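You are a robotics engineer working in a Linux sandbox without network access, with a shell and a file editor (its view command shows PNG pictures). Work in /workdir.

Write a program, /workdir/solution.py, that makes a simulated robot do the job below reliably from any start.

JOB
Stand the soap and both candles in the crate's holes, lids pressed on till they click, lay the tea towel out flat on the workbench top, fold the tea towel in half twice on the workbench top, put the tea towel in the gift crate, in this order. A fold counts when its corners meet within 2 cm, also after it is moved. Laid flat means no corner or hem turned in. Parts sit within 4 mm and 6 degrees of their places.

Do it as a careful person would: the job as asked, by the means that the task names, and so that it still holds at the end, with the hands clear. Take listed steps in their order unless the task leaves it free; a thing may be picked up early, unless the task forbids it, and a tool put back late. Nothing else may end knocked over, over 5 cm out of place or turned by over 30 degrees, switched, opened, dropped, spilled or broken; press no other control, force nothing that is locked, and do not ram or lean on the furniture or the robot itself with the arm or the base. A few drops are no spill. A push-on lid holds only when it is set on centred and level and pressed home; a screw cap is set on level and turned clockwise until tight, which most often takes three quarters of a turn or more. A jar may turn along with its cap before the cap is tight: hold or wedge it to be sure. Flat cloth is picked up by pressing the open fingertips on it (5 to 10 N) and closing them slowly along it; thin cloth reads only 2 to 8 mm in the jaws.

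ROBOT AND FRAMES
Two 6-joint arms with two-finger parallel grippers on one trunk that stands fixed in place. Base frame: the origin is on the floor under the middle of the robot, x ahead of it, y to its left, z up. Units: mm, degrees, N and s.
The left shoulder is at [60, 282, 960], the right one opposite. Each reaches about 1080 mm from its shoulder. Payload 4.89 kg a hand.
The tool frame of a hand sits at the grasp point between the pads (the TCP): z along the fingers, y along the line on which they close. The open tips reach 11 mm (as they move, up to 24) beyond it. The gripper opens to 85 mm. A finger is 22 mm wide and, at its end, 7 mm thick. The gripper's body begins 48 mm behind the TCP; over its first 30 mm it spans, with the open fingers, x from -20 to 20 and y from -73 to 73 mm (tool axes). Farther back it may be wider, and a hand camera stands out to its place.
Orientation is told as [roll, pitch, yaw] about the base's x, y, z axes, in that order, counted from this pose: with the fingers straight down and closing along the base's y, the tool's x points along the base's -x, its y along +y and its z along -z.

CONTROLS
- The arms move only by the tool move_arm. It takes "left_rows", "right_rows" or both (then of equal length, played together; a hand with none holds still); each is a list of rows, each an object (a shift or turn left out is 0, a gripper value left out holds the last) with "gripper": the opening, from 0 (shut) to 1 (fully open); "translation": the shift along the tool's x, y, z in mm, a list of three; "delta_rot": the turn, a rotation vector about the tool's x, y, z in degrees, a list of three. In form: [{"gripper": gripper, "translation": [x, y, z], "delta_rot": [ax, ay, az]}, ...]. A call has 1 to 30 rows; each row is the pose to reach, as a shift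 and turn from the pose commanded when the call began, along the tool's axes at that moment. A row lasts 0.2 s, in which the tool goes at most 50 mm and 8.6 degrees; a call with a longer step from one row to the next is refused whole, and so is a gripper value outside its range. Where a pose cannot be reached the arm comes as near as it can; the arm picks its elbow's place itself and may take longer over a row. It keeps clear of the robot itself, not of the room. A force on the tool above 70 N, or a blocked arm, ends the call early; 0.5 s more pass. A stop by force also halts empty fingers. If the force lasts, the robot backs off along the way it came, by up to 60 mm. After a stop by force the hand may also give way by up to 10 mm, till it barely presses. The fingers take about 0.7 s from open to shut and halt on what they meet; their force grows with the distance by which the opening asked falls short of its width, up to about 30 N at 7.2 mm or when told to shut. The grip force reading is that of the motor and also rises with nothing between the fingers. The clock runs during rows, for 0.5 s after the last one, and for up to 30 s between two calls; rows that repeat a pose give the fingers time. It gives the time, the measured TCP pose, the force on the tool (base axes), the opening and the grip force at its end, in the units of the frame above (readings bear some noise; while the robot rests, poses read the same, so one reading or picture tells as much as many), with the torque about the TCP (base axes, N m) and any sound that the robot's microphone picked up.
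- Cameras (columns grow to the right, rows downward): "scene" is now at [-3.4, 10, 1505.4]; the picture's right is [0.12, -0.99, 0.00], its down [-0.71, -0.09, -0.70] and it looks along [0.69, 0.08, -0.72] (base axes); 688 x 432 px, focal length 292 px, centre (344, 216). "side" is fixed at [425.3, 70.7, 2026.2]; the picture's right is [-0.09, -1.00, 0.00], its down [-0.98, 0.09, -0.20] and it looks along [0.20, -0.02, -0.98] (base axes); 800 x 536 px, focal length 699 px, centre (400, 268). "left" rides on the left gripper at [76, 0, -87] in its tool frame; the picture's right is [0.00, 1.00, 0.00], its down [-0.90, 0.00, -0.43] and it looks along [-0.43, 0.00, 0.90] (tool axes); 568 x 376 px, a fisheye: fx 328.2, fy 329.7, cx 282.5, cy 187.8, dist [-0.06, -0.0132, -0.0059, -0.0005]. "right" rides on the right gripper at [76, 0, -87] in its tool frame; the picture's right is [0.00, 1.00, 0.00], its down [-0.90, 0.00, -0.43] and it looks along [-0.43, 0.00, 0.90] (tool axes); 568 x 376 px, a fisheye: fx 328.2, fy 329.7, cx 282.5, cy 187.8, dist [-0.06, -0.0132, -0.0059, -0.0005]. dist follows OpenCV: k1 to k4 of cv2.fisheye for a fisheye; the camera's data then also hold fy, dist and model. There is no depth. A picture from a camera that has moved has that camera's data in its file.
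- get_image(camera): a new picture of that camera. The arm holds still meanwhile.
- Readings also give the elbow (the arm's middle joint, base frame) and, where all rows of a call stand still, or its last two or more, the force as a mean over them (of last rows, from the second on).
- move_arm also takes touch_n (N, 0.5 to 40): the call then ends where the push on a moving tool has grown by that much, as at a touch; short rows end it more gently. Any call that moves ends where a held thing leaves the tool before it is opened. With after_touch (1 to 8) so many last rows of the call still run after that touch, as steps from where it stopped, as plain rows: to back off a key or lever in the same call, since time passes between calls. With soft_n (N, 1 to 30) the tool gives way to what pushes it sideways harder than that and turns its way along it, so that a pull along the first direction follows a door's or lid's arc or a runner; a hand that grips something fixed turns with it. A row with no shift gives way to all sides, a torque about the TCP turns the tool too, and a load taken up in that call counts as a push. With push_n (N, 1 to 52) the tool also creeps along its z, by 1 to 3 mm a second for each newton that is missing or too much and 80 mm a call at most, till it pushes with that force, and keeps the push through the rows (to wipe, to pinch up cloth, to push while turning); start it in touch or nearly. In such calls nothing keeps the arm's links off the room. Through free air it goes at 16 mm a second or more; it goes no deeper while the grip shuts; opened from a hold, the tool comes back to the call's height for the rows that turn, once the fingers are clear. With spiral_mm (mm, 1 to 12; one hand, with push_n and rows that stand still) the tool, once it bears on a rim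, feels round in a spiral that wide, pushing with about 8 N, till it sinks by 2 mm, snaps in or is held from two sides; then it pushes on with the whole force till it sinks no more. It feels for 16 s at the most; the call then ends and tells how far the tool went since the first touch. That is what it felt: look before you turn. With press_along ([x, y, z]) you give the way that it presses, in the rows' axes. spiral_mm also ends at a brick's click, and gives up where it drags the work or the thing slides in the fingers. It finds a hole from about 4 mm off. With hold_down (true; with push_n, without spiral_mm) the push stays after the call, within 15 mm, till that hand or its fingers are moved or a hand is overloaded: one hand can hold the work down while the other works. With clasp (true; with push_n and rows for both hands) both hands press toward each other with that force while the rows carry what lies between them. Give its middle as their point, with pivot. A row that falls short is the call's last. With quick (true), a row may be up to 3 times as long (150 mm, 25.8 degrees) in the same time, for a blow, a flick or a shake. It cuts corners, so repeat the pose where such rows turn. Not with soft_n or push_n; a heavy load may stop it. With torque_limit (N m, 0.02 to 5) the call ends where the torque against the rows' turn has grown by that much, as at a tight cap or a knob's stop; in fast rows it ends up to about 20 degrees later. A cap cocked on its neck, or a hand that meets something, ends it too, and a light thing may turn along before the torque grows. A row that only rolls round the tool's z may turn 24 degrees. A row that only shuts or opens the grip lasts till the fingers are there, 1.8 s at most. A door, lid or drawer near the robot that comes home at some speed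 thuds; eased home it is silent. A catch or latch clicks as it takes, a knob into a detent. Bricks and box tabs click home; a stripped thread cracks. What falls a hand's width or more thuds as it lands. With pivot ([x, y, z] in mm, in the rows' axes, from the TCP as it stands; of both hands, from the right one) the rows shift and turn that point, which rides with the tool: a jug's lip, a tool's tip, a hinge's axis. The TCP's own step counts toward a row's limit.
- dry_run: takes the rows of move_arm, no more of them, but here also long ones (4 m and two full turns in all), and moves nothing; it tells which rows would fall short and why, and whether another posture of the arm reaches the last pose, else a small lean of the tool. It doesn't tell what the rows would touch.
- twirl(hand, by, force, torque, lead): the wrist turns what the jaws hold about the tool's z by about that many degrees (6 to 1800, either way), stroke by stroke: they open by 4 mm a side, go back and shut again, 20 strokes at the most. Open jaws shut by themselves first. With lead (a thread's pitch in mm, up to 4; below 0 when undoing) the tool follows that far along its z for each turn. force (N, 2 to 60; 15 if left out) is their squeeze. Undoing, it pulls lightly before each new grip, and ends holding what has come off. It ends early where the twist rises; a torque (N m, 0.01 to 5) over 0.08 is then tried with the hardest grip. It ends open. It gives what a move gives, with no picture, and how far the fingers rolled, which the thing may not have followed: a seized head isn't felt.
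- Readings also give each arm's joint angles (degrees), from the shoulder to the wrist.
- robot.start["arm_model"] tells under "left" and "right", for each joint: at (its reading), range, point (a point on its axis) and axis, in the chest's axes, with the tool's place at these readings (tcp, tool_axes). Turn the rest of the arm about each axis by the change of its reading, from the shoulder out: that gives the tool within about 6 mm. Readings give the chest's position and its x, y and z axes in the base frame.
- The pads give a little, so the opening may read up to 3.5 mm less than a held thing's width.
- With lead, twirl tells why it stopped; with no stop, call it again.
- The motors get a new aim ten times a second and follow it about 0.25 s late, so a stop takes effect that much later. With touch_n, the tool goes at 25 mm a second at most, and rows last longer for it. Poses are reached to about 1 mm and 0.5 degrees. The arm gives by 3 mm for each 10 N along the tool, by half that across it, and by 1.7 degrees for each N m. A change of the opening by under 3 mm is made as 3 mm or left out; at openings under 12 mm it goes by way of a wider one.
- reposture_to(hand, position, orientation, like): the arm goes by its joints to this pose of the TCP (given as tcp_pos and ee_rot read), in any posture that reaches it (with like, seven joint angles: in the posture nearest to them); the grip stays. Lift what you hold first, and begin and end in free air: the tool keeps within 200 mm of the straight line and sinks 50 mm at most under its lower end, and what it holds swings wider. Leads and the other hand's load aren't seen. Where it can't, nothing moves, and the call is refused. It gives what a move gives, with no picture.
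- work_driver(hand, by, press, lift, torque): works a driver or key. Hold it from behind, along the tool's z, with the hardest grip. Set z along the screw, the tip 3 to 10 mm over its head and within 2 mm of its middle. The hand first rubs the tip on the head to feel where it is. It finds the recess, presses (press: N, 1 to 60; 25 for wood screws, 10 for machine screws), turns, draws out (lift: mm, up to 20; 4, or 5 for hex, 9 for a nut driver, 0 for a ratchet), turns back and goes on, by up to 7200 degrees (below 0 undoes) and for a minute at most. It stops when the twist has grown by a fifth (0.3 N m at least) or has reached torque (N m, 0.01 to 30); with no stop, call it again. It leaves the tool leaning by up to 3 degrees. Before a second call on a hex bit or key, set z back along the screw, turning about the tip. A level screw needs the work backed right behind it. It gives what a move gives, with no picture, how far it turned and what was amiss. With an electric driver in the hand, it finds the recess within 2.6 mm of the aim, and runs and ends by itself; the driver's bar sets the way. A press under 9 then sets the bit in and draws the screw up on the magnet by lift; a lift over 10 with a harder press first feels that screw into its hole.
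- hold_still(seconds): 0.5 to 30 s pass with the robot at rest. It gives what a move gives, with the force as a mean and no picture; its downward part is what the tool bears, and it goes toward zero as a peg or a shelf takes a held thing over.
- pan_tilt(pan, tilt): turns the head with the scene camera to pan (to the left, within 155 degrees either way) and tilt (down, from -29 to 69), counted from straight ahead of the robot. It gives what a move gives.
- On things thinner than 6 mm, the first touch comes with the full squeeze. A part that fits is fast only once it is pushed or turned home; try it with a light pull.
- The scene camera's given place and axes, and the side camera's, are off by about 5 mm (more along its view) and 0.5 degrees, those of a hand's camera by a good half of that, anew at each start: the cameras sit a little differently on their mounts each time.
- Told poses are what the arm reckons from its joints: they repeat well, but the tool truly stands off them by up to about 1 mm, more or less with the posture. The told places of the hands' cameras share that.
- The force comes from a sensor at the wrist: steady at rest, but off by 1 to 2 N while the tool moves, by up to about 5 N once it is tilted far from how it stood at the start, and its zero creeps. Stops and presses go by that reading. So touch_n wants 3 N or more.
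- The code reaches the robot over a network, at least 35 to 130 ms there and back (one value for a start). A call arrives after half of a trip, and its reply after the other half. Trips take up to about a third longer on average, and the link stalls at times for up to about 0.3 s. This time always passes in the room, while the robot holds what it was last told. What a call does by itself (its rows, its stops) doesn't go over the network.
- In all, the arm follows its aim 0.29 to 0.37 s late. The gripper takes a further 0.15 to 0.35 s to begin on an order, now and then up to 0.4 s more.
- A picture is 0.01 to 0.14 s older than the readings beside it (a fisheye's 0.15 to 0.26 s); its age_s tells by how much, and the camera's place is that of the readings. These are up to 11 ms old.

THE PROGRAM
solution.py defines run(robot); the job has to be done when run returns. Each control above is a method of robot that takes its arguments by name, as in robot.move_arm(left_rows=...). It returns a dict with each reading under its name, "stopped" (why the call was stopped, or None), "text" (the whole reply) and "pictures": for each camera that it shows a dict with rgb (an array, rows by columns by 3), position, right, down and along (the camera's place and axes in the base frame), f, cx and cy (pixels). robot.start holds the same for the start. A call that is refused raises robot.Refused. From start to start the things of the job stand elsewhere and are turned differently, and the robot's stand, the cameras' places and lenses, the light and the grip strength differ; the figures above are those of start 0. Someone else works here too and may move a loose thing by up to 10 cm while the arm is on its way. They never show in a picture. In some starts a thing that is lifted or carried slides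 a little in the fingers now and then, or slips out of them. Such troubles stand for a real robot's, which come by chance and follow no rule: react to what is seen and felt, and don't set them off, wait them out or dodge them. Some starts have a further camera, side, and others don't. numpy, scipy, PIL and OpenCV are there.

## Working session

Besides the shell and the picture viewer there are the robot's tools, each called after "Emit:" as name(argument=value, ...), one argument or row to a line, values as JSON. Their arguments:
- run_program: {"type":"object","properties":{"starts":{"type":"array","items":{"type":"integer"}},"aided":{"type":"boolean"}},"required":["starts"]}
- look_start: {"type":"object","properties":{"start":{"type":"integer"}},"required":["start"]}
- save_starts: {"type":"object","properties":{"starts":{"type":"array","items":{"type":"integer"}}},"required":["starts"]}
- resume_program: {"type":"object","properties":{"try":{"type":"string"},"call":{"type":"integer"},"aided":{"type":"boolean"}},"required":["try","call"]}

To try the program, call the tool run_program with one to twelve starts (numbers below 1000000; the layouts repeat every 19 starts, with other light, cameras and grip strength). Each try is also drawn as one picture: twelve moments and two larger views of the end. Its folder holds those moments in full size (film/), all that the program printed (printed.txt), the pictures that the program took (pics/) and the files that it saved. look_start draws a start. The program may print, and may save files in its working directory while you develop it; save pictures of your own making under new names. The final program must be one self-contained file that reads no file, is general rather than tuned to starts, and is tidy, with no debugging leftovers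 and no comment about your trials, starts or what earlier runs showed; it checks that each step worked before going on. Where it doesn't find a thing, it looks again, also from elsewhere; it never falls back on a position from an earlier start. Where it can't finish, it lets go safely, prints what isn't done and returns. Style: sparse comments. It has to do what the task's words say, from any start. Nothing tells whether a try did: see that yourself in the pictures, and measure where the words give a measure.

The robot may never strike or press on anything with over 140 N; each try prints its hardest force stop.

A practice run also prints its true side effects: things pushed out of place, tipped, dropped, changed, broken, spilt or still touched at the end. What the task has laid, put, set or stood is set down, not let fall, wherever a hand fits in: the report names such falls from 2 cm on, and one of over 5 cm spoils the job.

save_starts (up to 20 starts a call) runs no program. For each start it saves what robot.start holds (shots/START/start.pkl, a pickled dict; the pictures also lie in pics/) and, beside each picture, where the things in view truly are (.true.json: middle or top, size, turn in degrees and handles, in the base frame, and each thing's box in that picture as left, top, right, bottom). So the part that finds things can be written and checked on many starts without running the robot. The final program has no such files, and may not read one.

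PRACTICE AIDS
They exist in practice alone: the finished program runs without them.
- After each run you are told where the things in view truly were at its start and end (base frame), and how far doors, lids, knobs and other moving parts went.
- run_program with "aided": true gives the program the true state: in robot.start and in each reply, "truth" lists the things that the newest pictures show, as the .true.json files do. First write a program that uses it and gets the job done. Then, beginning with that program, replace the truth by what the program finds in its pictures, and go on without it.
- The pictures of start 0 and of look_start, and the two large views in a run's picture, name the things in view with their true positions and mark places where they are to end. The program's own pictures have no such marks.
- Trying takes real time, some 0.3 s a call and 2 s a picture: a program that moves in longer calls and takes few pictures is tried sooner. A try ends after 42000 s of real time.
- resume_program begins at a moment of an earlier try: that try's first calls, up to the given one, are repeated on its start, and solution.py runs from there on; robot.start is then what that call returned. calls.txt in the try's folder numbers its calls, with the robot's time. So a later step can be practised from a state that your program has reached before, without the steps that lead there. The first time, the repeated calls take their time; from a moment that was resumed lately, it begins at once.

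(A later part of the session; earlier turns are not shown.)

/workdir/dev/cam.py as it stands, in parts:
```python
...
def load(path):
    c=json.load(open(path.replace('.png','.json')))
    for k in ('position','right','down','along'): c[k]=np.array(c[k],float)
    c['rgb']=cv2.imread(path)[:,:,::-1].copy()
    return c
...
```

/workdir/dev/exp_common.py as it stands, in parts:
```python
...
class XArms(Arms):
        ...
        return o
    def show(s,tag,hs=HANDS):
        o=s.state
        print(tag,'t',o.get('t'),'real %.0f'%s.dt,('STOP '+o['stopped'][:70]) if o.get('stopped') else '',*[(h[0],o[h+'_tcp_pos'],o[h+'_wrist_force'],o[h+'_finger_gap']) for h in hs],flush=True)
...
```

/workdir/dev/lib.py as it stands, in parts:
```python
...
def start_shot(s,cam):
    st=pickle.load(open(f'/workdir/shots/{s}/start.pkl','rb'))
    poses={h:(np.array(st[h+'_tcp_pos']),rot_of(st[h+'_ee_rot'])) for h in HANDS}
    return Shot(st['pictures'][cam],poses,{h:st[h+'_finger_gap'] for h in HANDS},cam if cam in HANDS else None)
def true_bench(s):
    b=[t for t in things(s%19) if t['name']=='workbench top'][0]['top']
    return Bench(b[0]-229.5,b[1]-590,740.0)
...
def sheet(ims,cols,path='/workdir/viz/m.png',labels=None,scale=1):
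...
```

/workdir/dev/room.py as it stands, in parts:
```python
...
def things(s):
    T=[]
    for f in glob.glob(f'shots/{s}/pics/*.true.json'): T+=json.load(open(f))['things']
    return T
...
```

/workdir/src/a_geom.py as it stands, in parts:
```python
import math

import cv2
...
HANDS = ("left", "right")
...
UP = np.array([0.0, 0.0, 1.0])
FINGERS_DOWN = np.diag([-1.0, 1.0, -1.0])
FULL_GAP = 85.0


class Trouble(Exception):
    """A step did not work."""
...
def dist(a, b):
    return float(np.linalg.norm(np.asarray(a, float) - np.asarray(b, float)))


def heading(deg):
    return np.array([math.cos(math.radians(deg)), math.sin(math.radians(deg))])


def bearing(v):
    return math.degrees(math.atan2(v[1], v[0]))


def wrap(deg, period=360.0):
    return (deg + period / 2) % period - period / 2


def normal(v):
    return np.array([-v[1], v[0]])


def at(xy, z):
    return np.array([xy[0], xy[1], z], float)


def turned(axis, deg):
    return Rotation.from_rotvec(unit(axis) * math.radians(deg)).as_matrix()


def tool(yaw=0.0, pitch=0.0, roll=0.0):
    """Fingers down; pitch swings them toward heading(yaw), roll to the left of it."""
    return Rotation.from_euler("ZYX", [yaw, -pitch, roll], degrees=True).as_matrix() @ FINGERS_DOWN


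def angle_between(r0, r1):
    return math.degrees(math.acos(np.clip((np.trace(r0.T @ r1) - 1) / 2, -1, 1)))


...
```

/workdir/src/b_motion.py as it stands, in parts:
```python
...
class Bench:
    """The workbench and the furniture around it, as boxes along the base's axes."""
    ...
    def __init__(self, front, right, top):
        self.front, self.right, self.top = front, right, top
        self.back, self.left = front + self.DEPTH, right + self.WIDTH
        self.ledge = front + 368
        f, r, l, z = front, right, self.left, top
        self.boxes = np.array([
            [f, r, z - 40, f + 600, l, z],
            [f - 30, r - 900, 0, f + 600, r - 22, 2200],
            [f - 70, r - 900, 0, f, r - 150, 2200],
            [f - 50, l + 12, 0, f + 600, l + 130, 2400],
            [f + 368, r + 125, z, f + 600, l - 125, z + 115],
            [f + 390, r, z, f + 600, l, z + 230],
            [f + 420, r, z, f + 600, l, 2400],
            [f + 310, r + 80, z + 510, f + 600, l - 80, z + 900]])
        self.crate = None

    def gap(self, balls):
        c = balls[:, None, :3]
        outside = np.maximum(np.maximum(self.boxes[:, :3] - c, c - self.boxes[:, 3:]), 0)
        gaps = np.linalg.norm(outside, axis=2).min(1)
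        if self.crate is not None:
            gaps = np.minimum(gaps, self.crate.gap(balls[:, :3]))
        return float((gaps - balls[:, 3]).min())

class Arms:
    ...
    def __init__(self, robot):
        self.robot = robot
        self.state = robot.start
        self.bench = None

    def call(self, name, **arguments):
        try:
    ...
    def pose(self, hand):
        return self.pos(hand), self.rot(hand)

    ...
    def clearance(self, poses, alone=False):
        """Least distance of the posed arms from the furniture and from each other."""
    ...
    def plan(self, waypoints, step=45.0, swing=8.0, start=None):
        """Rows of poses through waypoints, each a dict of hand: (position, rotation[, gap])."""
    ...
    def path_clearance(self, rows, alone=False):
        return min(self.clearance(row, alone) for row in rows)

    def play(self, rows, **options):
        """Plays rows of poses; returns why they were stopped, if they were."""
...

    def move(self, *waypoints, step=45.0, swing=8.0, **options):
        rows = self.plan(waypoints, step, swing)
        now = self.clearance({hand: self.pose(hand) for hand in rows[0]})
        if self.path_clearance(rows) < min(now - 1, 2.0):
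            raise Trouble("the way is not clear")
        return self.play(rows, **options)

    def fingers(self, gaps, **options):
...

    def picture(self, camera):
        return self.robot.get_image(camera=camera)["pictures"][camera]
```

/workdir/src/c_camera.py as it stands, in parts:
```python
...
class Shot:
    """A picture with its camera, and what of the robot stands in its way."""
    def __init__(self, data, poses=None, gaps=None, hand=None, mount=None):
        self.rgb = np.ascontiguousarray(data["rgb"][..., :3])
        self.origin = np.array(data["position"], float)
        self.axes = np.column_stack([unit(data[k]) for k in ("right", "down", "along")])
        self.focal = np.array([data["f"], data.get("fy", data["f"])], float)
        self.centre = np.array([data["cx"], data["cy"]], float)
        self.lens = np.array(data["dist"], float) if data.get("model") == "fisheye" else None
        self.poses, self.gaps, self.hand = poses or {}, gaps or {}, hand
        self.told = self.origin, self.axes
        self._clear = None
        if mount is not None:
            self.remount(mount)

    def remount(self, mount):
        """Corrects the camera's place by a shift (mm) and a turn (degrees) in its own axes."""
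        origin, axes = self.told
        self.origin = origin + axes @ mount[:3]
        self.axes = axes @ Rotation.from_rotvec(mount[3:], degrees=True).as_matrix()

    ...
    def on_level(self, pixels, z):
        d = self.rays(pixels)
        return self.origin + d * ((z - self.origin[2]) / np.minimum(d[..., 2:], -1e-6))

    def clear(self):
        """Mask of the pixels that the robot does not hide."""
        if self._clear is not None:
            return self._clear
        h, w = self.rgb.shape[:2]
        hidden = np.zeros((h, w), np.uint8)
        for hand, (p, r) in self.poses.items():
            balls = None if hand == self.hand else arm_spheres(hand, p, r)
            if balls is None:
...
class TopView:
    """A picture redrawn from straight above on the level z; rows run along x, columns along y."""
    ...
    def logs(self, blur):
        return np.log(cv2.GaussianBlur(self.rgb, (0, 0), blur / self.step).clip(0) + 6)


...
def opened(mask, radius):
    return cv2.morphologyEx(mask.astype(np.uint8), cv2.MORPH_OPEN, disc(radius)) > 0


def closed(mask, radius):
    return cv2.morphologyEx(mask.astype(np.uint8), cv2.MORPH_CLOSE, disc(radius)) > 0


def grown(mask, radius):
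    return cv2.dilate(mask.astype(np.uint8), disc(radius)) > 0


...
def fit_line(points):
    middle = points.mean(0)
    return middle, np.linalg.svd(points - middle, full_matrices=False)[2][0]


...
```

```bash
cd /workdir && cat > src/d_sight.py <<'EOF'
# ---------------------------------------------------------------- seeing the bench, the crate and the parts

def find_bench(shot, near=None):
    """The bench from its front edge and its ends; near is an earlier guess to be made exact."""
    step = 3.0 if near is None else 1.5
    low, high = ((300, -1000), (1150, 1200)) if near is None else (
        (near.front - 36, near.right - 36), (near.front + 340, near.left + 40))
    view = TopView(shot, low, high, BENCH_TOP, step)
    r, g, b = np.moveaxis(view.logs(1.3 * step), -1, 0)
    wood = g + 1.5 * (g - b) - 2.0 * abs(r - g - np.median((r - g)[view.seen]))
    seen = ~grown(~view.seen, 3)
    rise_x, rise_y = (np.clip(d / 0.06, -0.3, 1) * seen for d in np.gradient(wood))
    fall_y = np.clip(-np.gradient(wood, axis=1) / 0.06, -0.3, 1) * seen
    wide, deep = round(Bench.WIDTH / step), round(300 / step)
    sums = np.cumsum(rise_x, axis=1)
    front = (sums[:, wide:] - sums[:, :-wide])[:-deep]
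    sums = np.cumsum(rise_y[:, :-wide] + fall_y[:, wide:], axis=0)
    ends = sums[deep:] - sums[:-deep]
    score = cv2.GaussianBlur((front + 2 * ends).astype(np.float32), (0, 0), 1.0)
    best = np.unravel_index(np.argmax(score), score.shape)
    if front[best] * step < 180 or ends[best] * step < 70:
        return None
    return Bench(*view.place(best), BENCH_TOP)


class Solid:
    """An upright box or cylinder."""

    def __init__(self, xy, yaw, half, radius, top):
        self.xy, self.yaw, self.half, self.radius, self.top = np.array(xy, float), yaw, np.array(half), radius, top

    def place(self, local):
        return self.xy + np.asarray(local, float) @ np.array([heading(self.yaw), heading(self.yaw + 90)])

    def local(self, xy):
        return (np.asarray(xy, float)[..., :2] - self.xy) @ np.array([heading(self.yaw), heading(self.yaw + 90)]).T

    def beside(self, xy):
        past = abs(self.local(xy)) - self.half
        return np.linalg.norm(np.maximum(past, 0), axis=-1) + np.minimum(past.max(-1), 0) - self.radius

    def gap(self, points):
        return np.hypot(np.maximum(self.beside(points), 0), np.maximum(points[..., 2] - self.top, 0))

    def rim(self, spacing=3.0):
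        """Points of the outline and their outward normals."""
        if self.radius:
            t = np.linspace(0, 2 * np.pi, round(2 * np.pi * self.radius / spacing), endpoint=False)
            normals = np.column_stack([np.cos(t), np.sin(t)])
            return self.xy + self.radius * normals, normals
        points, normals = [], []
        for n in np.array([(1, 0), (0, 1), (-1, 0), (0, -1)]):
            reach = abs(normal(n)) @ self.half - 2.5
            for t in np.linspace(-reach, reach, round(2 * reach / spacing) + 1):
                points.append(n * self.half + t * normal(n))
                normals.append(n)
        return self.place(points), self.place(normals) - self.xy

    def shift(self, change):
        self.xy, self.yaw = self.xy + change[:2], self.yaw + change[2]


def trace_edges(shot, layer, points, normals, reach, least):
    """For each point, how far out along its normal the layer falls most steeply, and whether it does."""
    steps = np.arange(-reach - 2, reach + 2.01, 0.25)
    uv = shot.pixels(points[:, None] + steps[:, None] * np.pad(normals, ((0, 0), (0, 1)))[:, None])
    cells = [uv[..., 1], uv[..., 0]]
    fall = -ndimage.gaussian_filter1d(ndimage.map_coordinates(layer, cells, order=1), 2.4, axis=1, order=1) * 4
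    clear = ndimage.map_coordinates(shot.clear().astype(np.uint8), cells, order=0).all(1)
    rows = np.arange(len(points))
    k = np.argmax(fall[:, 8:-8], axis=1) + 8
    before, peak, after = (fall[rows, k + j] for j in (-1, 0, 1))
    offsets = steps[k] + 0.125 * (after - before) / np.maximum(2 * peak - before - after, 1e-6)
    return offsets, clear & (peak > least) & (peak >= before) & (peak >= after)


def snap_to_edges(solid, shot, layer, edges, reaches, least):
    """Moves a solid onto its edges in the picture; gives the share of them that agree, and their pixels."""
    for reach in reaches:
        points, normals = edges(shot.origin)
        offsets, found = trace_edges(shot, layer, points, normals, reach, least)
        arm = points[:, :2] - solid.xy
        rows = np.column_stack([normals, np.radians(arm[:, 0] * normals[:, 1] - arm[:, 1] * normals[:, 0]),
                                np.ones(len(points))])
        weights = found.astype(float)
        for scale in (reach, reach / 2, reach / 4, reach / 6):
            change = np.linalg.solve(rows.T @ (rows * weights[:, None]) + np.diag([0.05, 0.05, 0.02, 5.0]),
                                     rows.T @ (weights * offsets * found))
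            miss = offsets - rows @ change
            weights = found / (1 + (miss / scale) ** 2) ** 2
        solid.shift(change)
    agree = found & (abs(miss) < 0.9)
    pixels = shot.pixels(points + offsets[:, None] * np.pad(normals, ((0, 0), (0, 1))))
    return agree, pixels


class Crate(Solid):
    """Its x runs along the row of holes, its y from the towel's compartment to the holes."""

    FLOOR, INSERT, RIM = BENCH_TOP + 6, BENCH_TOP + 26, BENCH_TOP + 32

    def __init__(self, xy, yaw):
        super().__init__(xy, yaw, (153.0, 152.0), 0.0, self.RIM)

    def box(self, local, half, top, radius=0.0):
        return Solid(self.place(local), self.yaw, half, radius, top)

    def slot(self):
        return self.box((0, 110), (35.7, 13.0), self.INSERT)

    def holes(self):
        return [self.box((x, 110), (0, 0), self.INSERT, 25.6) for x in (-97, 97)]

    def compartment(self):
        return self.box((0, -35.5), (147, 110.5), self.FLOOR)

    def walls(self):
        return ([self.box((x, 0), (3, 152), self.RIM) for x in (-150, 150)]
                + [self.box((0, y), (153, 3), self.RIM) for y in (-149, 149)]
                + [self.box((0, 110.5), (147, 35.5), self.INSERT)])

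    def edges(self, _=None):
        """Points at which the lit top faces end, and the way in which it gets darker."""
        points, normals = [], []
        for solid in (self.slot(), *self.holes(), self.box((0, 0), (147, 146), self.RIM)):
            p, n = solid.rim(3.0 if solid.top == self.INSERT else 6.0)
            points.append(np.column_stack([p, np.full(len(p), solid.top)]))
            normals.append(-n)
        p = self.place([(x, 75) for x in range(-135, 136, 6)])
        points.append(np.column_stack([p, np.full(len(p), self.INSERT)]))
        normals.append(np.tile(heading(self.yaw - 90), (len(p), 1)))
        return np.vstack(points), np.vstack(normals)

    def snap(self, shot, reaches=(6, 3, 2)):
        self.agree, self.pixels = snap_to_edges(self, shot, shot.layers()["light"], self.edges, reaches, 0.045)
        return self.agree.sum()


def find_crate(shot, bench, yaws=range(0, 360, 2)):
    step = 3.0
    view = TopView(shot, (bench.front - 100, bench.right), (bench.back + 40, bench.left), Crate.INSERT + 3, step)
    slopes = np.dstack(np.gradient(view.logs(2.0).mean(2)))
    slopes *= (~grown(~view.seen, 1) / np.maximum(np.linalg.norm(slopes, axis=2), 0.1))[..., None]
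    size = view.x.shape
    spectra = np.fft.rfft2(slopes, axes=(0, 1))
    inside = (view.x > bench.front + 60) & (view.x < bench.back - 120) & (abs(view.y - view.y.mean()) < 440)
    points, normals = Crate((0, 0), 0).edges()
    best = (0.0, None)
    for yaw in yaws:
        turn = np.array([heading(yaw), heading(yaw + 90)])
        cells = np.round(points[:, :2] @ turn / step).astype(int)
        pattern = np.zeros((*size, 2))
        np.add.at(pattern, (cells[:, 0], cells[:, 1]), -normals @ turn)
        score = np.fft.irfft2((spectra * np.fft.rfft2(pattern, axes=(0, 1)).conj()).sum(2), size) * inside
        cell = np.unravel_index(np.argmax(score), size)
        if score[cell] > best[0]:
            best = (score[cell], Crate(view.place(cell), yaw))
    return best[1] if best[0] > 0.25 * len(points) else None


class Part(Solid):
    SHAPES = {"soap": ((35.0, 12.5), 0.0, 48.0, 48.0), "candle": ((0, 0), 25.0, 48.0, 48.0),
              "lid": ((0, 0), 25.5, 20.0, 13.0)}
    LID_TOP = Crate.FLOOR + 61

    def __init__(self, kind, xy, yaw, foot):
        half, radius, self.height, self.side = self.SHAPES[kind]
        super().__init__(xy, yaw, half, radius, foot + self.height)
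        self.kind, self.sunk = kind, 0.0

    def edges(self, eye):
        """The silhouette: the top's far side and the foot's near side."""
        points, normals = self.rim()
        far = ((points - eye[:2]) * normals).sum(1) > 0
        return np.column_stack([points, np.where(far, self.top, self.top - self.side + self.sunk)]), normals

    def corners(self):
        points = self.rim()[0]
        return np.vstack([np.column_stack([points, np.full(len(points), z)])
                          for z in (self.top, self.top - self.side + self.sunk)])

    def snap(self, shot, reaches=(9, 5, 2.5, 2)):
        agree, _ = snap_to_edges(self, shot, shot.layers()[self.kind], self.edges, reaches, 0.025)
        return agree.mean()


def find_parts(shot, bench, crate):
    """The soap, the candles and the lids that stand upright in the picture."""
    layers, parts = shot.layers(), []
    for kind, level in (("soap", 0.4), ("candle", 0.27), ("lid", 0.17)):
        mask = shot.clear() & (layers[kind] > level)
        if kind == "lid":
            mask &= ~grown(layers["soap"] > 0.55, 2)
        labels, count = ndimage.label(opened(ndimage.binary_fill_holes(closed(mask, 2)), 3))
        for index, cut in enumerate(ndimage.find_objects(labels), 1):
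            pixels = (np.argwhere(labels[cut] == index) + [cut[0].start, cut[1].start])[::3, ::-1]
            part = stand_part(kind, pixels, shot, bench, crate) if len(pixels) > 80 else None
            if part is not None and all(dist(part.xy, p.xy) > 15 for p in parts if p.kind == kind):
                parts.append(part)
    return parts


def stand_part(kind, pixels, shot, bench, crate):
    """Tries the levels on which a blob of a part's colour may stand."""
    feet = [Crate.FLOOR, BENCH_TOP, Crate.INSERT] + [Part.LID_TOP - 20] * (kind == "lid")
    seats = [crate.slot()] if kind == "soap" else crate.holes()
    best = (0.5, None)
    for foot in feet:
        part = Part(kind, (0, 0), 0, foot)
        spots = shot.on_level(pixels, part.top - part.side / 2)[:, :2]
        part.xy = spots.mean(0)
        if not (bench.front < part.xy[0] < bench.back and bench.right < part.xy[1] < bench.left):
            continue
        seated = min(dist(part.xy, seat.xy) for seat in seats) < 22 and (kind == "lid") == (foot > Crate.INSERT)
        under = (Crate.FLOOR if crate.compartment().beside(part.xy) < 0
                 else Crate.INSERT if crate.beside(part.xy) < 0 else BENCH_TOP)
        if foot != under and not (seated and foot in (Crate.FLOOR, Part.LID_TOP - 20)):
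            continue
        if foot == Crate.FLOOR != under:
            part.sunk = Crate.INSERT - Crate.FLOOR
        for turn in (0, -15, 15) if kind == "soap" else (0,):
            guess = copy.copy(part)
            guess.yaw = bearing(fit_line(spots)[1]) + turn
            share = guess.snap(shot) + 0.1 * (foot != under)
            if share > best[0]:
                best = (share, guess)
    return best[1]


def calibrate(views, crate):
    """Finds the mounts of the hands' cameras that make all views of the crate agree, and the crate with them."""
    hands = sorted({shot.hand for shot, _ in views})
    spread = np.tile([3.0, 3.0, 3.0, 0.35, 0.35, 0.35], len(hands))
    mounts = lambda x: dict(zip(hands, x[3:].reshape(-1, 6)))
    local, ways = Crate((0, 0), 0).edges()

    def misses(x):
        model, found = Crate(x[:2], x[2]), [x[3:] / spread]
        for shot, seen in views:
            shot.remount(mounts(x)[shot.hand])
            spots = model.local(shot.on_level(seen.pixels[seen.agree], local[seen.agree, 2:]))
            found.append(((spots - local[seen.agree, :2]) * ways[seen.agree]).sum(1) / 2.0)
        return np.concatenate(found)

    x = optimize.least_squares(misses, np.concatenate([crate.xy, [crate.yaw], 0 * spread])).x
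    return mounts(x), Crate(x[:2], x[2])


EOF
python3 - <<'EOF'
import re
p='/workdir/src/a_geom.py'; s=open(p).read()
s=s.replace("import math\n","import copy\nimport math\n",1).replace("FULL_GAP = 85.0\n","FULL_GAP = 85.0\nBENCH_TOP = 740.0\n")
open(p,'w').write(s)
p='/workdir/src/c_camera.py'; s=open(p).read()
s=s.replace("        self._clear = None\n        if mount","        self._clear = self._layers = None\n        if mount")
s=s.replace('''    def clear(self):''','''    def layers(self):
        """Brightness, and how far each pixel leans from the wood's colour to that of each kind of part."""
        if self._layers is None:
            r, g, b = np.moveaxis(np.log(cv2.GaussianBlur(self.rgb.astype(np.float32), (0, 0), 0.7) + 8), -1, 0)
            wood = self.clear() & (g > np.median(g)) & (g - b > np.percentile(g - b, 50))
            red, yellow = (v - np.median(v[wood]) for v in (r - g, g - b))
            lit = g > np.median(g[wood]) - 2.0
            self._layers = {"light": (r + g) / 2, "candle": -red * lit, "soap": (0.6 * red - yellow) * lit - 0.15,
                            "lid": (red - 0.7 * yellow) * lit}
        return self._layers

    def hide(self, points):
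        outline = cv2.convexHull(np.clip(self.pixels(points), -4000, 4000).astype(np.int32))
        self._clear = self.clear() & (cv2.fillConvexPoly(np.zeros(self.rgb.shape[:2], np.uint8), outline, 1) == 0)

    def clear(self):''')
open(p,'w').write(s)
EOF
cat > dev/t1.py <<'EOF'
from lib import *
import time
for s in range(19):
    B=true_bench(s); sh=start_shot(s,'scene'); t=time.time(); b=find_bench(sh); t1=time.time()
    c=[t for t in things(s) if t['name']=='gift crate' and 'centre' in t][0]
    k=find_crate(sh,b or B)
    print(s,b and (b.front-B.front,b.right-B.right), k and ((k.xy-c['centre'][:2]).round(), wrap(k.yaw-c['yaw'])),'%.2f %.2f'%(t1-t,time.time()-t1))
for s in (0,8,17):
    V=pickle.load(open(f'/workdir/runs/009_start{s}/views.pkl','rb')); B=true_bench(s)
    c=[t for t in things(s) if t['name']=='gift crate' and 'centre' in t][0]
    views=[]
    for x in V[:4]:
        sh=Shot(x['pic'],{'left':x['pose']},{'left':85},'left'); k=find_crate(sh,B); n=k.snap(sh)
        print(s,x['tag'],(k.xy-c['centre'][:2]).round(1),round(wrap(k.yaw-c['yaw']),2),n,len(k.agree)); views.append((sh,k))
    m,K=calibrate(views,k); print(m['left'].round(2),(K.xy-c['centre'][:2]).round(1),wrap(K.yaw-c['yaw']))
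    for x in V:
        sh=Shot(x['pic'],{'left':x['pose']},{'left':85},'left',m['left']); k=copy.copy(K); n=k.snap(sh)
        print('   ',(k.xy-K.xy).round(1),round(k.yaw-K.yaw,2),n,[(p.kind[0],*K.local(p.xy).round(1).tolist())+((round(wrap(p.yaw-K.yaw,180),1),) if p.kind=='soap' else ()) for p in sorted(find_parts(sh,B,K),key=lambda p:(p.kind,K.local(p.xy)[0]))])
EOF
python3 dev/t1.py
```

```text
0 (np.float64(-34.5), np.float64(10.0)) (array([-8.,  8.]), 0.0) 0.04 0.96
1 (np.float64(-20.5), np.float64(-2.0)) (array([6., 2.]), -1.0) 0.03 0.95
2 (np.float64(-22.5), np.float64(-15.0)) (array([-21., -19.]), 0.0) 0.03 0.96
3 (np.float64(-12.5), np.float64(5.0)) (array([4., 7.]), 1.0) 0.03 0.98
4 (np.float64(-23.5), np.float64(-13.0)) (array([ -6., -13.]), 0.0) 0.03 0.96
5 (np.float64(-23.5), np.float64(5.0)) (array([4., 1.]), -1.0) 0.03 0.99
6 (np.float64(-10.5), np.float64(-9.0)) (array([-6., -4.]), 1.0) 0.03 0.96
7 (np.float64(-22.5), np.float64(-23.0)) (array([-8., -6.]), 0.0) 0.03 1.00
8 (np.float64(-23.5), np.float64(2.0)) (array([4., 9.]), 1.0) 0.03 0.98
9 (np.float64(-21.5), np.float64(5.0)) (array([ 2., 10.]), 1.0) 0.03 0.99
10 (np.float64(-16.5), np.float64(-22.0)) (array([ 0., -3.]), 0.0) 0.03 0.98
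11 (np.float64(-11.5), np.float64(-2.0)) (array([-4.,  1.]), 0.0) 0.03 0.97
12 (np.float64(-16.5), np.float64(5.0)) (array([-4.,  6.]), 1.0) 0.03 0.99
13 (np.float64(-19.5), np.float64(-11.0)) (array([-3.,  4.]), 0.0) 0.03 0.97
14 (np.float64(-19.5), np.float64(-9.0)) (array([-12.,  -8.]), 0.0) 0.03 0.95
15 (np.float64(-9.5), np.float64(-4.0)) (array([ 5., -6.]), -1.0) 0.03 0.96
16 (np.float64(-25.5), np.float64(-1.0)) (array([ 6., -3.]), 0.0) 0.03 0.96
17 (np.float64(-9.5), np.float64(-2.0)) (array([7., 7.]), 0.0) 0.03 0.97
18 (np.float64(-18.5), np.float64(-8.0)) (array([-5.,  6.]), 0.0) 0.03 0.96
0 (-70, -15, 300) [ 1.4 -3.4] 0.3 272 412
0 (70, -15, 300) [0.9 0.7] 0.48 303 412
0 (140, -10, 280) [-0.8  0.5] 0.47 292 412
0 (0, -20, 220) [ 1.6 -1.3] 0.35 256 412
[11.84 -2.02  0.83  0.04 -2.16 -0.12] [ 0.4 -2.7] -0.8172486734179074
    [-0.2  0.8] 0.5 288 [('c', -92.8, 9.2), ('l', -65.8, -85.2), ('l', 72.8, -82.9), ('s', 1.8, -16.0, np.float64(9.0))]
    [0.9 1.3] 0.83 173 [('c', -91.1, 12.3), ('c', 93.9, 15.2), ('l', -67.6, -86.6), ('l', 72.8, -83.6), ('s', 21.3, -10.9, np.float64(9.1))]
    [1.3 2.6] 1.78 209 [('c', -91.3, 9.9), ('l', 74.1, -83.9), ('s', 0.9, -14.1, np.float64(8.9))]
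    [-1.1  1.6] 0.21 172 [('c', -89.8, 11.6), ('c', 96.0, 15.7), ('s', 5.8, -13.2, np.float64(10.1))]
    [-1.8  4.3] 0.54 133 [('c', -86.8, 9.5)]
    [-3.   4.8] 1.03 137 [('s', 6.7, -15.2, np.float64(10.5))]
    [-2.   6.4] 1.24 232 [('c', -94.9, 6.6), ('c', 97.6, 13.1)]
    [-1.   5.4] 0.26 120 [('c', -85.9, 9.9)]
    [ 0.6 -5.7] 1.86 27 [('l', -62.8, -86.5), ('s', 5.0, -15.8, np.float64(8.4))]
    [-2.9  1.9] 0.39 106 [('c', -87.7, 11.0), ('s', 6.3, -13.9, np.float64(8.6))]
8 (-70, -15, 300) [-0.5 -1.4] 0.1 301 412
8 (70, -15, 300) [-1.9  1. ] -0.07 320 412
8 (140, -10, 280) [-2.3 -1. ] 0.09 235 412
8 (0, -20, 220) [-0.2  0.6] -0.13 217 412
[-1.81 -1.71  0.18 -0.12  0.14 -0.02] [-1.3 -0.9] 0.01688204611386368
    [-0.3  0. ] 0.16 325 [('l', -70.4, -85.7), ('s', -0.7, -16.3, np.float64(8.1))]
    [0.1 0.5] -0.04 339 [('c', -91.7, 12.5), ('c', 94.9, 12.6), ('l', -69.2, -85.3), ('l', 71.0, -85.0)]
    [ 0.4 -0.2] 0.02 262 [('l', -70.0, -85.8), ('s', -10.2, -16.2, np.float64(8.1))]
    [0.2 0.3] 0.01 223 [('c', 94.8, 11.5), ('l', -69.1, -86.2), ('l', 70.8, -86.0), ('s', 0.3, -15.9, np.float64(8.7))]
    [0.6 1. ] 0.18 218 []
    [0.7 0.9] -0.04 247 [('c', -91.3, 8.8), ('l', -68.7, -86.6)]
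    [0.3 0.3] 0.03 157 [('s', -0.8, -17.8, np.float64(8.5))]
    [0.7 1.8] 0.22 230 [('c', -87.5, 10.2), ('l', -68.3, -87.2), ('s', 8.5, -18.1, np.float64(10.8))]
    [ 0.1 -0.1] 0.13 127 [('c', -89.3, 11.9), ('l', -69.1, -86.3)]
    [0.2 0.9] 0.17 194 [('c', -90.8, 11.0), ('l', -69.1, -85.8), ('s', 2.8, -16.4, np.float64(7.9))]
17 (-70, -15, 300) [-0.4 -1.9] 0.17 261 412
17 (70, -15, 300) [0.7 4.3] 0.17 228 412
17 (140, -10, 280) [-2.6  3.4] -0.09 242 412
17 (0, -20, 220) [2.2 2. ] 0.01 157 412
[-4.44 -3.99  0.62 -0.07  0.89 -0.12] [-1.   0.5] 0.6662429212042298
    [-0.1  0.8] -0.15 304 [('c', -94.0, 11.5), ('l', -71.2, -84.6), ('l', 68.5, -85.9)]
    [-0.3  1.1] -0.54 268 [('c', -94.5, 13.4), ('l', -71.2, -85.4), ('l', 69.9, -85.2), ('s', -18.4, -17.1, np.float64(7.5))]
    [-0.2  0.5] -0.54 223 [('c', -94.9, 12.8), ('l', 69.7, -86.0)]
    [-0.8  1. ] -0.74 185 [('c', -94.3, 11.7), ('c', 93.8, 10.2), ('l', -72.3, -88.3), ('l', 69.1, -86.6), ('s', -0.2, -16.7, np.float64(7.5))]
    [ 0.2 -0.9] -0.28 148 [('c', -90.5, 10.7), ('s', -11.4, -18.3, np.float64(7.8))]
    [-0.1 -2.3] -0.33 238 [('c', 96.1, 8.7), ('l', 70.7, -86.1), ('s', 2.6, -18.0, np.float64(7.8))]
    [-1.4 -0.7] -0.04 219 [('c', -90.6, 12.4), ('l', 67.9, -86.5)]
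    [-3.  -0.2] 0.06 153 [('l', -71.4, -87.1), ('s', -8.0, -14.4, np.float64(8.1))]
    [-1.8 -0.7] -0.23 218 [('c', -92.4, 12.4), ('l', -69.8, -87.6), ('l', 69.4, -87.8), ('s', 1.6, -16.2, np.float64(8.3))]
```

```bash
cd /workdir && python3 - <<'EOF'
p='/workdir/src/b_motion.py'; s=open(p).read()
s=s.replace('''        self.crate = None

    def gap(self, balls):
        c = balls[:, None, :3]
        outside = np.maximum(np.maximum(self.boxes[:, :3] - c, c - self.boxes[:, 3:]), 0)
        gaps = np.linalg.norm(outside, axis=2).min(1)
        if self.crate is not None:
            gaps = np.minimum(gaps, self.crate.gap(balls[:, :3]))
        return''','''        self.loose = []

    def gap(self, balls):
        c = balls[:, None, :3]
        outside = np.maximum(np.maximum(self.boxes[:, :3] - c, c - self.boxes[:, 3:]), 0)
        gaps = np.linalg.norm(outside, axis=2).min(1)
        low = balls[:, 2] < self.top + 180
        for solid in self.loose if low.any() else ():
            gaps[low] = np.minimum(gaps[low], solid.gap(balls[low, :3]))
        return''')
s=s.replace('''    def move(self, *waypoints, step=45.0, swing=8.0, **options):
        rows = self.plan(waypoints, step, swing)
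        now = self.clearance({hand: self.pose(hand) for hand in rows[0]})
        if self.path_clearance(rows) < min(now - 1, 2.0):
            raise Trouble("the way is not clear")
        return self.play(rows, **options)
''','''    def is_clear(self, rows, margin):
        ends = [self.clearance(poses) for poses in ({hand: self.pose(hand) for hand in rows[0]}, rows[-1])]
        least = min(margin, ends[0] - 1, max(ends[1] - 1, 0.0))
        return all(self.clearance(row) >= least for row in rows)

    def move(self, *waypoints, step=45.0, swing=8.0, settle=0, **options):
        rows = self.plan(waypoints, step, swing)
        if not self.is_clear(rows, 2.0):
            raise Trouble("the way is not clear")
        return self.play(rows + rows[-1:] * settle, **options)

    def route(self, goal, step=45.0):
        """Rows through free air to the poses, if need be by way of the open space over the bench's front."""
        bench = self.bench
        detours = [[]]
        for back, height, upright in ((130, 200, False), (130, 260, True), (20, 300, True), (-90, 330, True)):
            legs = []
            for poses in ({hand: self.pose(hand) for hand in goal}, goal):
                legs.append({hand: ([min(p[0], bench.front + back), max(p[1], bench.right + 130) if upright else p[1],
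                                     max(p[2], bench.top + height)], stood_up(r) if upright else r)
                             for hand, (p, r, *_) in poses.items()})
            detours += [legs[:1], legs[1:], legs]
        for margin in (14.0, 4.0):
            for detour in detours:
                rows = self.plan([*detour, goal], step)
                if self.is_clear(rows, margin):
                    return rows
        return None

    def travel(self, goal, step=45.0, settle=0):
        rows = self.route(goal, step)
        if rows is None:
            raise Trouble("no clear way was found")
        stopped = self.play(rows + rows[-1:] * settle)
        if stopped:
            raise Trouble(stopped)
''')
s=s.replace('''
    def picture(self, camera):
        return self.robot.get_image(camera=camera)["pictures"][camera]
''','''
    def shot(self, camera):
        data = self.robot.get_image(camera=camera)["pictures"][camera]
        return Shot(data, {hand: self.pose(hand) for hand in HANDS}, {hand: self.gap(hand) for hand in HANDS},
                    camera if camera in HANDS else None, self.mounts.get(camera))

    def look(self, hand, target, away, turns):
        """A picture of a point from that far away, with the first turn of the hand that has room."""
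        for r in turns:
            p = np.asarray(target, float) - r @ (CAMERA_AT + away * CAMERA_AXIS)
            if self.clearance({hand: (p, r)}) > 16 and self.route({hand: (p, r)}) is not None:
                self.travel({hand: (p, r, FULL_GAP)}, settle=3)
                return self.shot(hand)
        return None
''')
s=s.replace("        self.bench = None\n","        self.bench = None\n        self.mounts = {}\n")
open(p,'w').write(s)
p='/workdir/src/a_geom.py'; s=open(p).read()
s=s.replace("BENCH_TOP = 740.0\n","BENCH_TOP = 740.0\nCAMERA_AT = np.array([76.0, 0.0, -87.0])\nCAMERA_AXIS = np.array([-0.4307, 0.0, 0.9025])\n")
s=s.replace('''def angle_between''','''def stood_up(r):
    """The nearest turn of the hand with the fingers straight down."""
    axis = np.cross(r[:, 2], -UP)
    return turned(axis, math.degrees(math.atan2(np.linalg.norm(axis), -r[2, 2]))) @ r


def angle_between''')
open(p,'w').write(s)
EOF
cat > dev/mk.sh <<'EOF'
#!/bin/bash
# experiment build: mk.sh < body
cd /workdir; cat $(ls src/[a-y]_*.py) dev/exp_common.py - > solution.py; python3 -m py_compile solution.py; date
EOF
python3 - <<'EOF'
p='/workdir/dev/exp_common.py'; s=open(p).read()
s=s.replace("    def show(s,tag","""    def shot(self,camera):
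        sh=super().shot(camera)
        self.k=getattr(self,'k',0)+1
        import pickle
        pickle.dump((sh,getattr(self,'bench',None)),open('shot%03d.pkl'%self.k,'wb')) if 0 else pickle.dump(dict(sh=dict(sh.__dict__),bench=self.bench and (self.bench.front,self.bench.right)),open('shot%03d.pkl'%self.k,'wb'))
        return sh
    def show(s,tag""")
open(p,'w').write(s)
EOF
cat >> dev/lib.py <<'EOF'
def saved(run,k):
    d=pickle.load(open(f'/workdir/runs/{run}/shot{k:03d}.pkl','rb')); sh=Shot.__new__(Shot); sh.__dict__.update(d['sh']); sh._clear=sh._layers=None
    return sh,(Bench(*d['bench'],740.0) if d['bench'] else None)
def true_crate(s):
    c=[t for t in things(s%19) if t['name']=='gift crate' and 'centre' in t][0]; return Crate(c['centre'][:2],c['yaw'])
EOF
dev/mk.sh <<'EOF'
def run(robot):
    a=XArms(robot)
    sh=a.shot('scene'); b=find_bench(sh); a.bench=B=Bench(b.front+15,b.right,740.0); K=find_crate(sh,B)
    a.travel({'right':([B.front-60,B.right+150,1080],tool(0))})
    a.look('right',[B.front+90,B.right+130,740],330,[tool(y,-20) for y in (0,-30,30)]+[tool(0,-10),tool(0,0)])
    a.travel({'right':([B.front-60,B.right+150,1080],tool(0))})
    T=at(K.xy,760)
    for yaw in (-100,100,0):
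        r=a.look('left',T,320,[tool(yaw+d,p) for p in (-15,-5,5,15) for d in (0,-15,15)]); print(yaw,r is not None,a.state['left_ee_rot'])
    a.travel({'left':([B.front-30,B.right+950,1080],tool(0))})
    for yaw in (60,):
        r=a.look('right',T,350,[tool(yaw+d,p) for p in (0,10,20,30) for d in (0,-15,15)]); print(yaw,r is not None,a.state['right_ee_rot'])
EOF
```

```text
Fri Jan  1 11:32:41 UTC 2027
```

Emit:
run_program(
  starts=[20,21,23,32,36],
  aided=true,
)

```text
start 20: the program ran to its end; ended at 25 s after 12 calls; force stops 0; side effects: none; picture: runs/012_start20/film.png
truly, at the start (base frame, mm): green potted candle middle [827.0, 402.0, 770.0], turned -171.0 degrees; green potted candle middle [645.0, 372.0, 770.0], turned -171.0 degrees; purple soap bar middle [732.0, 413.0, 770.0], turned -163.0 degrees; wooden candle lid middle [789.0, 494.0, 756.0], turned -171.0 degrees; wooden candle lid middle [651.0, 471.0, 756.0], turned -171.0 degrees; tea towel middle [760.0, -271.0, 762.0], its own corners [[745.0, -306.0, 741.0], [870.0, -232.0, 741.0], [740.0, -204.0, 763.0], [595.0, -306.0, 741.0]], 19% lying open; workbench top top [748.0, 210.0, 740.0], turned -90.0 degrees; gift crate top [728.0, 433.0, 746.0], turned -171.0 degrees; gift crate middle [734.0, 399.0, 756.0], turned -171.0 degrees; ribbon rack leaflet middle [951.0, -10.0, 991.0], turned -90.0 degrees; yellow baby t-shirt middle [778.0, 700.0, 763.0], its own corners (two of the hem, then the upper outer ends) [[834.0, 651.0, 775.0], [682.0, 650.0, 742.0], [764.0, 796.0, 741.0], [853.0, 668.0, 767.0]], the middle of its top edge [845.0, 655.0, 742.0], 25% lying open; candle pyramid leaflet middle [951.0, 430.0, 991.0], turned -90.0 degrees
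truly, at the end (base frame, mm): green potted candle middle [827.0, 402.0, 770.0], turned -171.0 degrees; green potted candle middle [645.0, 372.0, 770.0], turned -171.0 degrees; purple soap bar middle [732.0, 413.0, 770.0], turned -163.0 degrees; wooden candle lid middle [789.0, 494.0, 756.0], turned -171.0 degrees; wooden candle lid middle [651.0, 471.0, 756.0], turned -171.0 degrees; tea towel middle [760.0, -271.0, 762.0], its own corners [[745.0, -306.0, 741.0], [870.0, -232.0, 741.0], [740.0, -204.0, 763.0], [595.0, -306.0, 741.0]], 19% lying open; workbench top top [748.0, 210.0, 740.0], turned -90.0 degrees; gift crate top [728.0, 433.0, 746.0], turned -171.0 degrees; gift crate middle [734.0, 399.0, 756.0], turned -171.0 degrees; candle pyramid leaflet middle [951.0, 430.0, 991.0], turned -90.0 degrees; ribbon rack leaflet middle [951.0, -10.0, 991.0], turned -90.0 degrees
-100 True [0.1, 14.8, -100.1]
100 True [0.0, 14.9, 100.3]
0 True [-0.1, 5.2, -0.2]
60 True [-0.4, -19.9, 60.4]

start 21: the program ran to its end; ended at 29 s after 14 calls; force stops 0; side effects: none; picture: runs/012_start21/film.png
truly, at the start (base frame, mm): green potted candle middle [537.0, 231.0, 770.0], turned -14.0 degrees; green potted candle middle [715.0, 188.0, 770.0], turned -14.0 degrees; purple soap bar middle [620.0, 183.0, 770.0], turned -6.0 degrees; wooden candle lid middle [535.0, 132.0, 756.0], turned -14.0 degrees; wooden candle lid middle [671.0, 99.0, 756.0], turned -14.0 degrees; tea towel middle [647.0, -420.0, 765.0], its own corners [[623.0, -433.0, 741.0], [760.0, -403.0, 741.0], [636.0, -349.0, 777.0], [479.0, -421.0, 741.0]], 18% lying open; workbench top top [648.0, 10.0, 740.0], turned -90.0 degrees; gift crate top [615.0, 164.0, 746.0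], turned -14.0 degrees; candle pyramid leaflet middle [851.0, 230.0, 991.0], turned -90.0 degrees; gift crate middle [623.0, 198.0, 756.0], turned -14.0 degrees; ribbon rack leaflet middle [851.0, -210.0, 991.0], turned -90.0 degrees
truly, at the end (base frame, mm): green potted candle middle [537.0, 231.0, 770.0], turned -14.0 degrees; green potted candle middle [715.0, 188.0, 770.0], turned -14.0 degrees; purple soap bar middle [620.0, 183.0, 770.0], turned -6.0 degrees; wooden candle lid middle [535.0, 132.0, 756.0], turned -14.0 degrees; wooden candle lid middle [671.0, 99.0, 756.0], turned -14.0 degrees; tea towel middle [647.0, -420.0, 765.0], its own corners [[623.0, -433.0, 741.0], [760.0, -403.0, 741.0], [636.0, -349.0, 777.0], [479.0, -421.0, 741.0]], 18% lying open; workbench top top [648.0, 10.0, 740.0], turned -90.0 degrees; gift crate top [615.0, 164.0, 746.0], turned -14.0 degrees; gift crate middle [623.0, 198.0, 756.0], turned -14.0 degrees; candle pyramid leaflet middle [851.0, 230.0, 991.0], turned -90.0 degrees; ribbon rack leaflet middle [851.0, -210.0, 991.0], turned -90.0 degrees; yellow baby t-shirt middle [678.0, 500.0, 763.0], its own corners (two of the hem, then the upper outer ends) [[734.0, 451.0, 775.0], [582.0, 450.0, 742.0], [664.0, 596.0, 741.0], [753.0, 468.0, 767.0]], the middle of its top edge [745.0, 455.0, 742.0], 25% lying open
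-100 True [0.0, 15.0, -99.9]
100 True [-0.1, 15.0, 99.8]
0 True [0.1, 14.9, 0.4]
60 True [0.1, 0.0, 59.8]

start 23: the program ran to its end; ended at 28 s after 14 calls; force stops 0; side effects: none; picture: runs/012_start23/film.png
truly, at the start (base frame, mm): green potted candle middle [699.0, 239.0, 770.0], turned 86.0 degrees; green potted candle middle [710.0, 422.0, 770.0], turned 86.0 degrees; purple soap bar middle [731.0, 329.0, 770.0], turned 94.0 degrees; wooden candle lid middle [797.0, 255.0, 756.0], turned 86.0 degrees; wooden candle lid middle [805.0, 394.0, 756.0], turned 86.0 degrees; tea towel middle [789.0, -335.0, 765.0], its own corners [[757.0, -355.0, 741.0], [900.0, -317.0, 741.0], [785.0, -273.0, 769.0], [633.0, -347.0, 741.0]], 18% lying open; workbench top top [748.0, 110.0, 740.0], turned -90.0 degrees; gift crate top [751.0, 328.0, 746.0], turned 86.0 degrees; candle pyramid leaflet middle [951.0, 330.0, 991.0], turned -90.0 degrees; gift crate middle [716.0, 330.0, 756.0], turned 86.0 degrees; ribbon rack leaflet middle [951.0, -110.0, 991.0], turned -90.0 degrees; yellow baby t-shirt middle [778.0, 600.0, 763.0], its own corners (two of the hem, then the upper outer ends) [[834.0, 551.0, 775.0], [682.0, 550.0, 742.0], [764.0, 696.0, 741.0], [853.0, 568.0, 767.0]], the middle of its top edge [845.0, 555.0, 742.0], 25% lying open
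truly, at the end (base frame, mm): green potted candle middle [699.0, 239.0, 770.0], turned 86.0 degrees; green potted candle middle [710.0, 422.0, 770.0], turned 86.0 degrees; purple soap bar middle [731.0, 329.0, 770.0], turned 94.0 degrees; wooden candle lid middle [797.0, 255.0, 756.0], turned 86.0 degrees; wooden candle lid middle [805.0, 394.0, 756.0], turned 86.0 degrees; tea towel middle [789.0, -335.0, 765.0], its own corners [[757.0, -355.0, 741.0], [900.0, -317.0, 741.0], [785.0, -273.0, 769.0], [633.0, -347.0, 741.0]], 18% lying open; workbench top top [748.0, 110.0, 740.0], turned -90.0 degrees; gift crate top [751.0, 328.0, 746.0], turned 86.0 degrees; gift crate middle [716.0, 330.0, 756.0], turned 86.0 degrees; candle pyramid leaflet middle [951.0, 330.0, 991.0], turned -90.0 degrees; yellow baby t-shirt middle [778.0, 600.0, 763.0], its own corners (two of the hem, then the upper outer ends) [[834.0, 551.0, 775.0], [682.0, 550.0, 742.0], [764.0, 696.0, 741.0], [853.0, 568.0, 767.0]], the middle of its top edge [845.0, 555.0, 742.0], 25% lying open
-100 True [0.0, 15.3, -100.1]
100 True [0.1, 15.3, 100.2]
0 True [-0.1, 5.1, 0.1]
60 True [0.0, -9.8, 60.1]

start 32: the program ran to its end; ended at 26 s after 12 calls; force stops 0; side effects: none; picture: runs/012_start32/film.png
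truly, at the start (base frame, mm): green potted candle middle [668.0, 474.0, 770.0], turned -90.0 degrees; green potted candle middle [668.0, 290.0, 770.0], turned -90.0 degrees; purple soap bar middle [641.0, 382.0, 770.0], turned -82.0 degrees; wooden candle lid middle [571.0, 452.0, 756.0], turned -90.0 degrees; wooden candle lid middle [571.0, 312.0, 756.0], turned -90.0 degrees; tea towel middle [602.0, -181.0, 763.0], its own corners [[572.0, -201.0, 741.0], [717.0, -156.0, 741.0], [585.0, -120.0, 777.0], [432.0, -201.0, 741.0]], 19% lying open; workbench top top [648.0, 210.0, 740.0], turned -90.0 degrees; gift crate top [621.0, 382.0, 746.0], turned -90.0 degrees; ribbon rack leaflet middle [851.0, -10.0, 991.0], turned -90.0 degrees; candle pyramid leaflet middle [851.0, 430.0, 991.0], turned -90.0 degrees; gift crate middle [656.0, 382.0, 756.0], turned -90.0 degrees
truly, at the end (base frame, mm): green potted candle middle [668.0, 474.0, 770.0], turned -90.0 degrees; green potted candle middle [668.0, 290.0, 770.0], turned -90.0 degrees; purple soap bar middle [641.0, 382.0, 770.0], turned -82.0 degrees; wooden candle lid middle [571.0, 452.0, 756.0], turned -90.0 degrees; wooden candle lid middle [571.0, 312.0, 756.0], turned -90.0 degrees; tea towel middle [602.0, -181.0, 763.0], its own corners [[572.0, -201.0, 741.0], [717.0, -156.0, 741.0], [585.0, -120.0, 777.0], [432.0, -201.0, 741.0]], 19% lying open; workbench top top [648.0, 210.0, 740.0], turned -90.0 degrees; gift crate top [621.0, 382.0, 746.0], turned -90.0 degrees; gift crate middle [656.0, 382.0, 756.0], turned -90.0 degrees; candle pyramid leaflet middle [851.0, 430.0, 991.0], turned -90.0 degrees; ribbon rack leaflet middle [851.0, -10.0, 991.0], turned -90.0 degrees; yellow baby t-shirt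 middle [678.0, 700.0, 763.0], its own corners (two of the hem, then the upper outer ends) [[734.0, 651.0, 775.0], [582.0, 650.0, 742.0], [664.0, 796.0, 741.0], [753.0, 668.0, 767.0]], the middle of its top edge [745.0, 655.0, 742.0], 25% lying open
-100 True [0.1, 14.8, -99.8]
100 True [0.0, 14.8, 99.9]
0 True [0.0, 4.8, -0.1]
60 True [-0.2, -10.2, 60.0]

start 36: the program ran to its end; ended at 27 s after 14 calls; force stops 0; side effects: none; picture: runs/012_start36/film.png
truly, at the start (base frame, mm): green potted candle middle [629.0, 197.0, 770.0], turned -48.0 degrees; green potted candle middle [753.0, 61.0, 770.0], turned -48.0 degrees; purple soap bar middle [671.0, 111.0, 770.0], turned -40.0 degrees; wooden candle lid middle [572.0, 116.0, 756.0], turned -48.0 degrees; wooden candle lid middle [666.0, 12.0, 756.0], turned -48.0 degrees; tea towel middle [715.0, -431.0, 765.0], its own corners [[698.0, -460.0, 741.0], [824.0, -386.0, 741.0], [679.0, -371.0, 772.0], [578.0, -486.0, 741.0]], 17% lying open; workbench top top [698.0, 60.0, 740.0], turned -90.0 degrees; gift crate top [656.0, 98.0, 746.0], turned -48.0 degrees; ribbon rack leaflet middle [901.0, -160.0, 991.0], turned -90.0 degrees; candle pyramid leaflet middle [901.0, 280.0, 991.0], turned -90.0 degrees; gift crate middle [682.0, 121.0, 756.0], turned -48.0 degrees
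truly, at the end (base frame, mm): green potted candle middle [629.0, 197.0, 770.0], turned -48.0 degrees; green potted candle middle [753.0, 61.0, 770.0], turned -48.0 degrees; purple soap bar middle [671.0, 111.0, 770.0], turned -40.0 degrees; wooden candle lid middle [572.0, 116.0, 756.0], turned -48.0 degrees; wooden candle lid middle [666.0, 12.0, 756.0], turned -48.0 degrees; tea towel middle [715.0, -431.0, 765.0], its own corners [[698.0, -460.0, 741.0], [824.0, -386.0, 741.0], [679.0, -371.0, 772.0], [578.0, -486.0, 741.0]], 17% lying open; workbench top top [698.0, 60.0, 740.0], turned -90.0 degrees; gift crate top [656.0, 98.0, 746.0], turned -48.0 degrees; gift crate middle [682.0, 121.0, 756.0], turned -48.0 degrees; ribbon rack leaflet middle [901.0, -160.0, 991.0], turned -90.0 degrees; candle pyramid leaflet middle [901.0, 280.0, 991.0], turned -90.0 degrees; yellow baby t-shirt middle [728.0, 550.0, 763.0], its own corners (two of the hem, then the upper outer ends) [[784.0, 502.0, 775.0], [632.0, 500.0, 742.0], [714.0, 646.0, 741.0], [803.0, 519.0, 767.0]], the middle of its top edge [794.0, 505.0, 742.0], 25% lying open
-100 True [-0.1, 15.1, -100.0]
100 True [0.1, 15.1, 100.0]
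0 True [-0.1, 4.6, -0.1]
60 True [0.3, 0.1, 60.0]
```

```bash
cd /workdir && cat > dev/t2.py <<'EOF'
from lib import *
ims=[]
def draw_parts(sh,K,parts):
    im=sh.rgb.copy(); im[~sh.clear()]//=2
    for p in K.pixels[K.agree]: cv2.circle(im,tuple(np.round(p).astype(int)),0,(0,255,255))
    for P in parts:
        for p in sh.pixels(P.edges(sh.origin)[0]): cv2.circle(im,tuple(np.round(p).astype(int)),0,(255,0,0))
    return im
for s in (20,21,23,32,36):
    run=f'012_start{s}'; Bt=true_bench(s); Kt=true_crate(s)
    sh,B=saved(run,2); b=find_bench(sh,B); print(s,'bench',b and (round(b.front-Bt.front,1),round(b.right-Bt.right,1)))
    views=[]
    for k in (3,4,5,6):
        sh,B=saved(run,k); K=find_crate(sh,Bt) if k==3 else copy.copy(views[0][1]); n=K.snap(sh,(8,4,2)); views.append((sh,K))
    m,K=calibrate(views,views[0][1]); print(m['left'].round(2),m['right'].round(2),(K.xy-Kt.xy).round(1),round(wrap(K.yaw-Kt.yaw),2))
    for sh,_ in views:
        sh.remount(m[sh.hand]); k=copy.copy(K); n=k.snap(sh); parts=find_parts(sh,Bt,K)
        print('   ',(k.xy-K.xy).round(1),round(k.yaw-K.yaw,2),n,*[(p.kind[0],*K.local(p.xy).round(1).tolist())+((float(round(wrap(p.yaw-K.yaw,180),1)),) if p.kind=='soap' else ()) for p in sorted(parts,key=lambda p:(p.kind,K.local(p.xy)[0]))])
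        ims.append(draw_parts(sh,k,parts))
sheet([ims[i] for i in (0,2,3,4,6,7,16,18,19)],3)
EOF
python3 dev/t2.py
```

```text
20 bench NoneTraceback (most recent call last):
  File "/workdir/dev/t2.py", line 14, in <module>
    sh,B=saved(run,k); K=find_crate(sh,Bt) if k==3 else copy.copy(views[0][1]); n=K.snap(sh,(8,4,2)); views.append((sh,K))
         ~~~~~^^^^^^^
  File "/workdir/dev/lib.py", line 40, in saved
    d=pickle.load(open(f'/workdir/runs/{run}/shot{k:03d}.pkl','rb')); sh=Shot.__new__(Shot); sh.__dict__.update(d['sh']); sh._clear=sh._layers=None
                  ~~~~^^^^^^^^^^^^^^^^^^^^^^^^^^^^^^^^^^^^^^^^^^^^^
FileNotFoundError: [Errno 2] No such file or directory: '/workdir/runs/012_start20/shot006.pkl'
```

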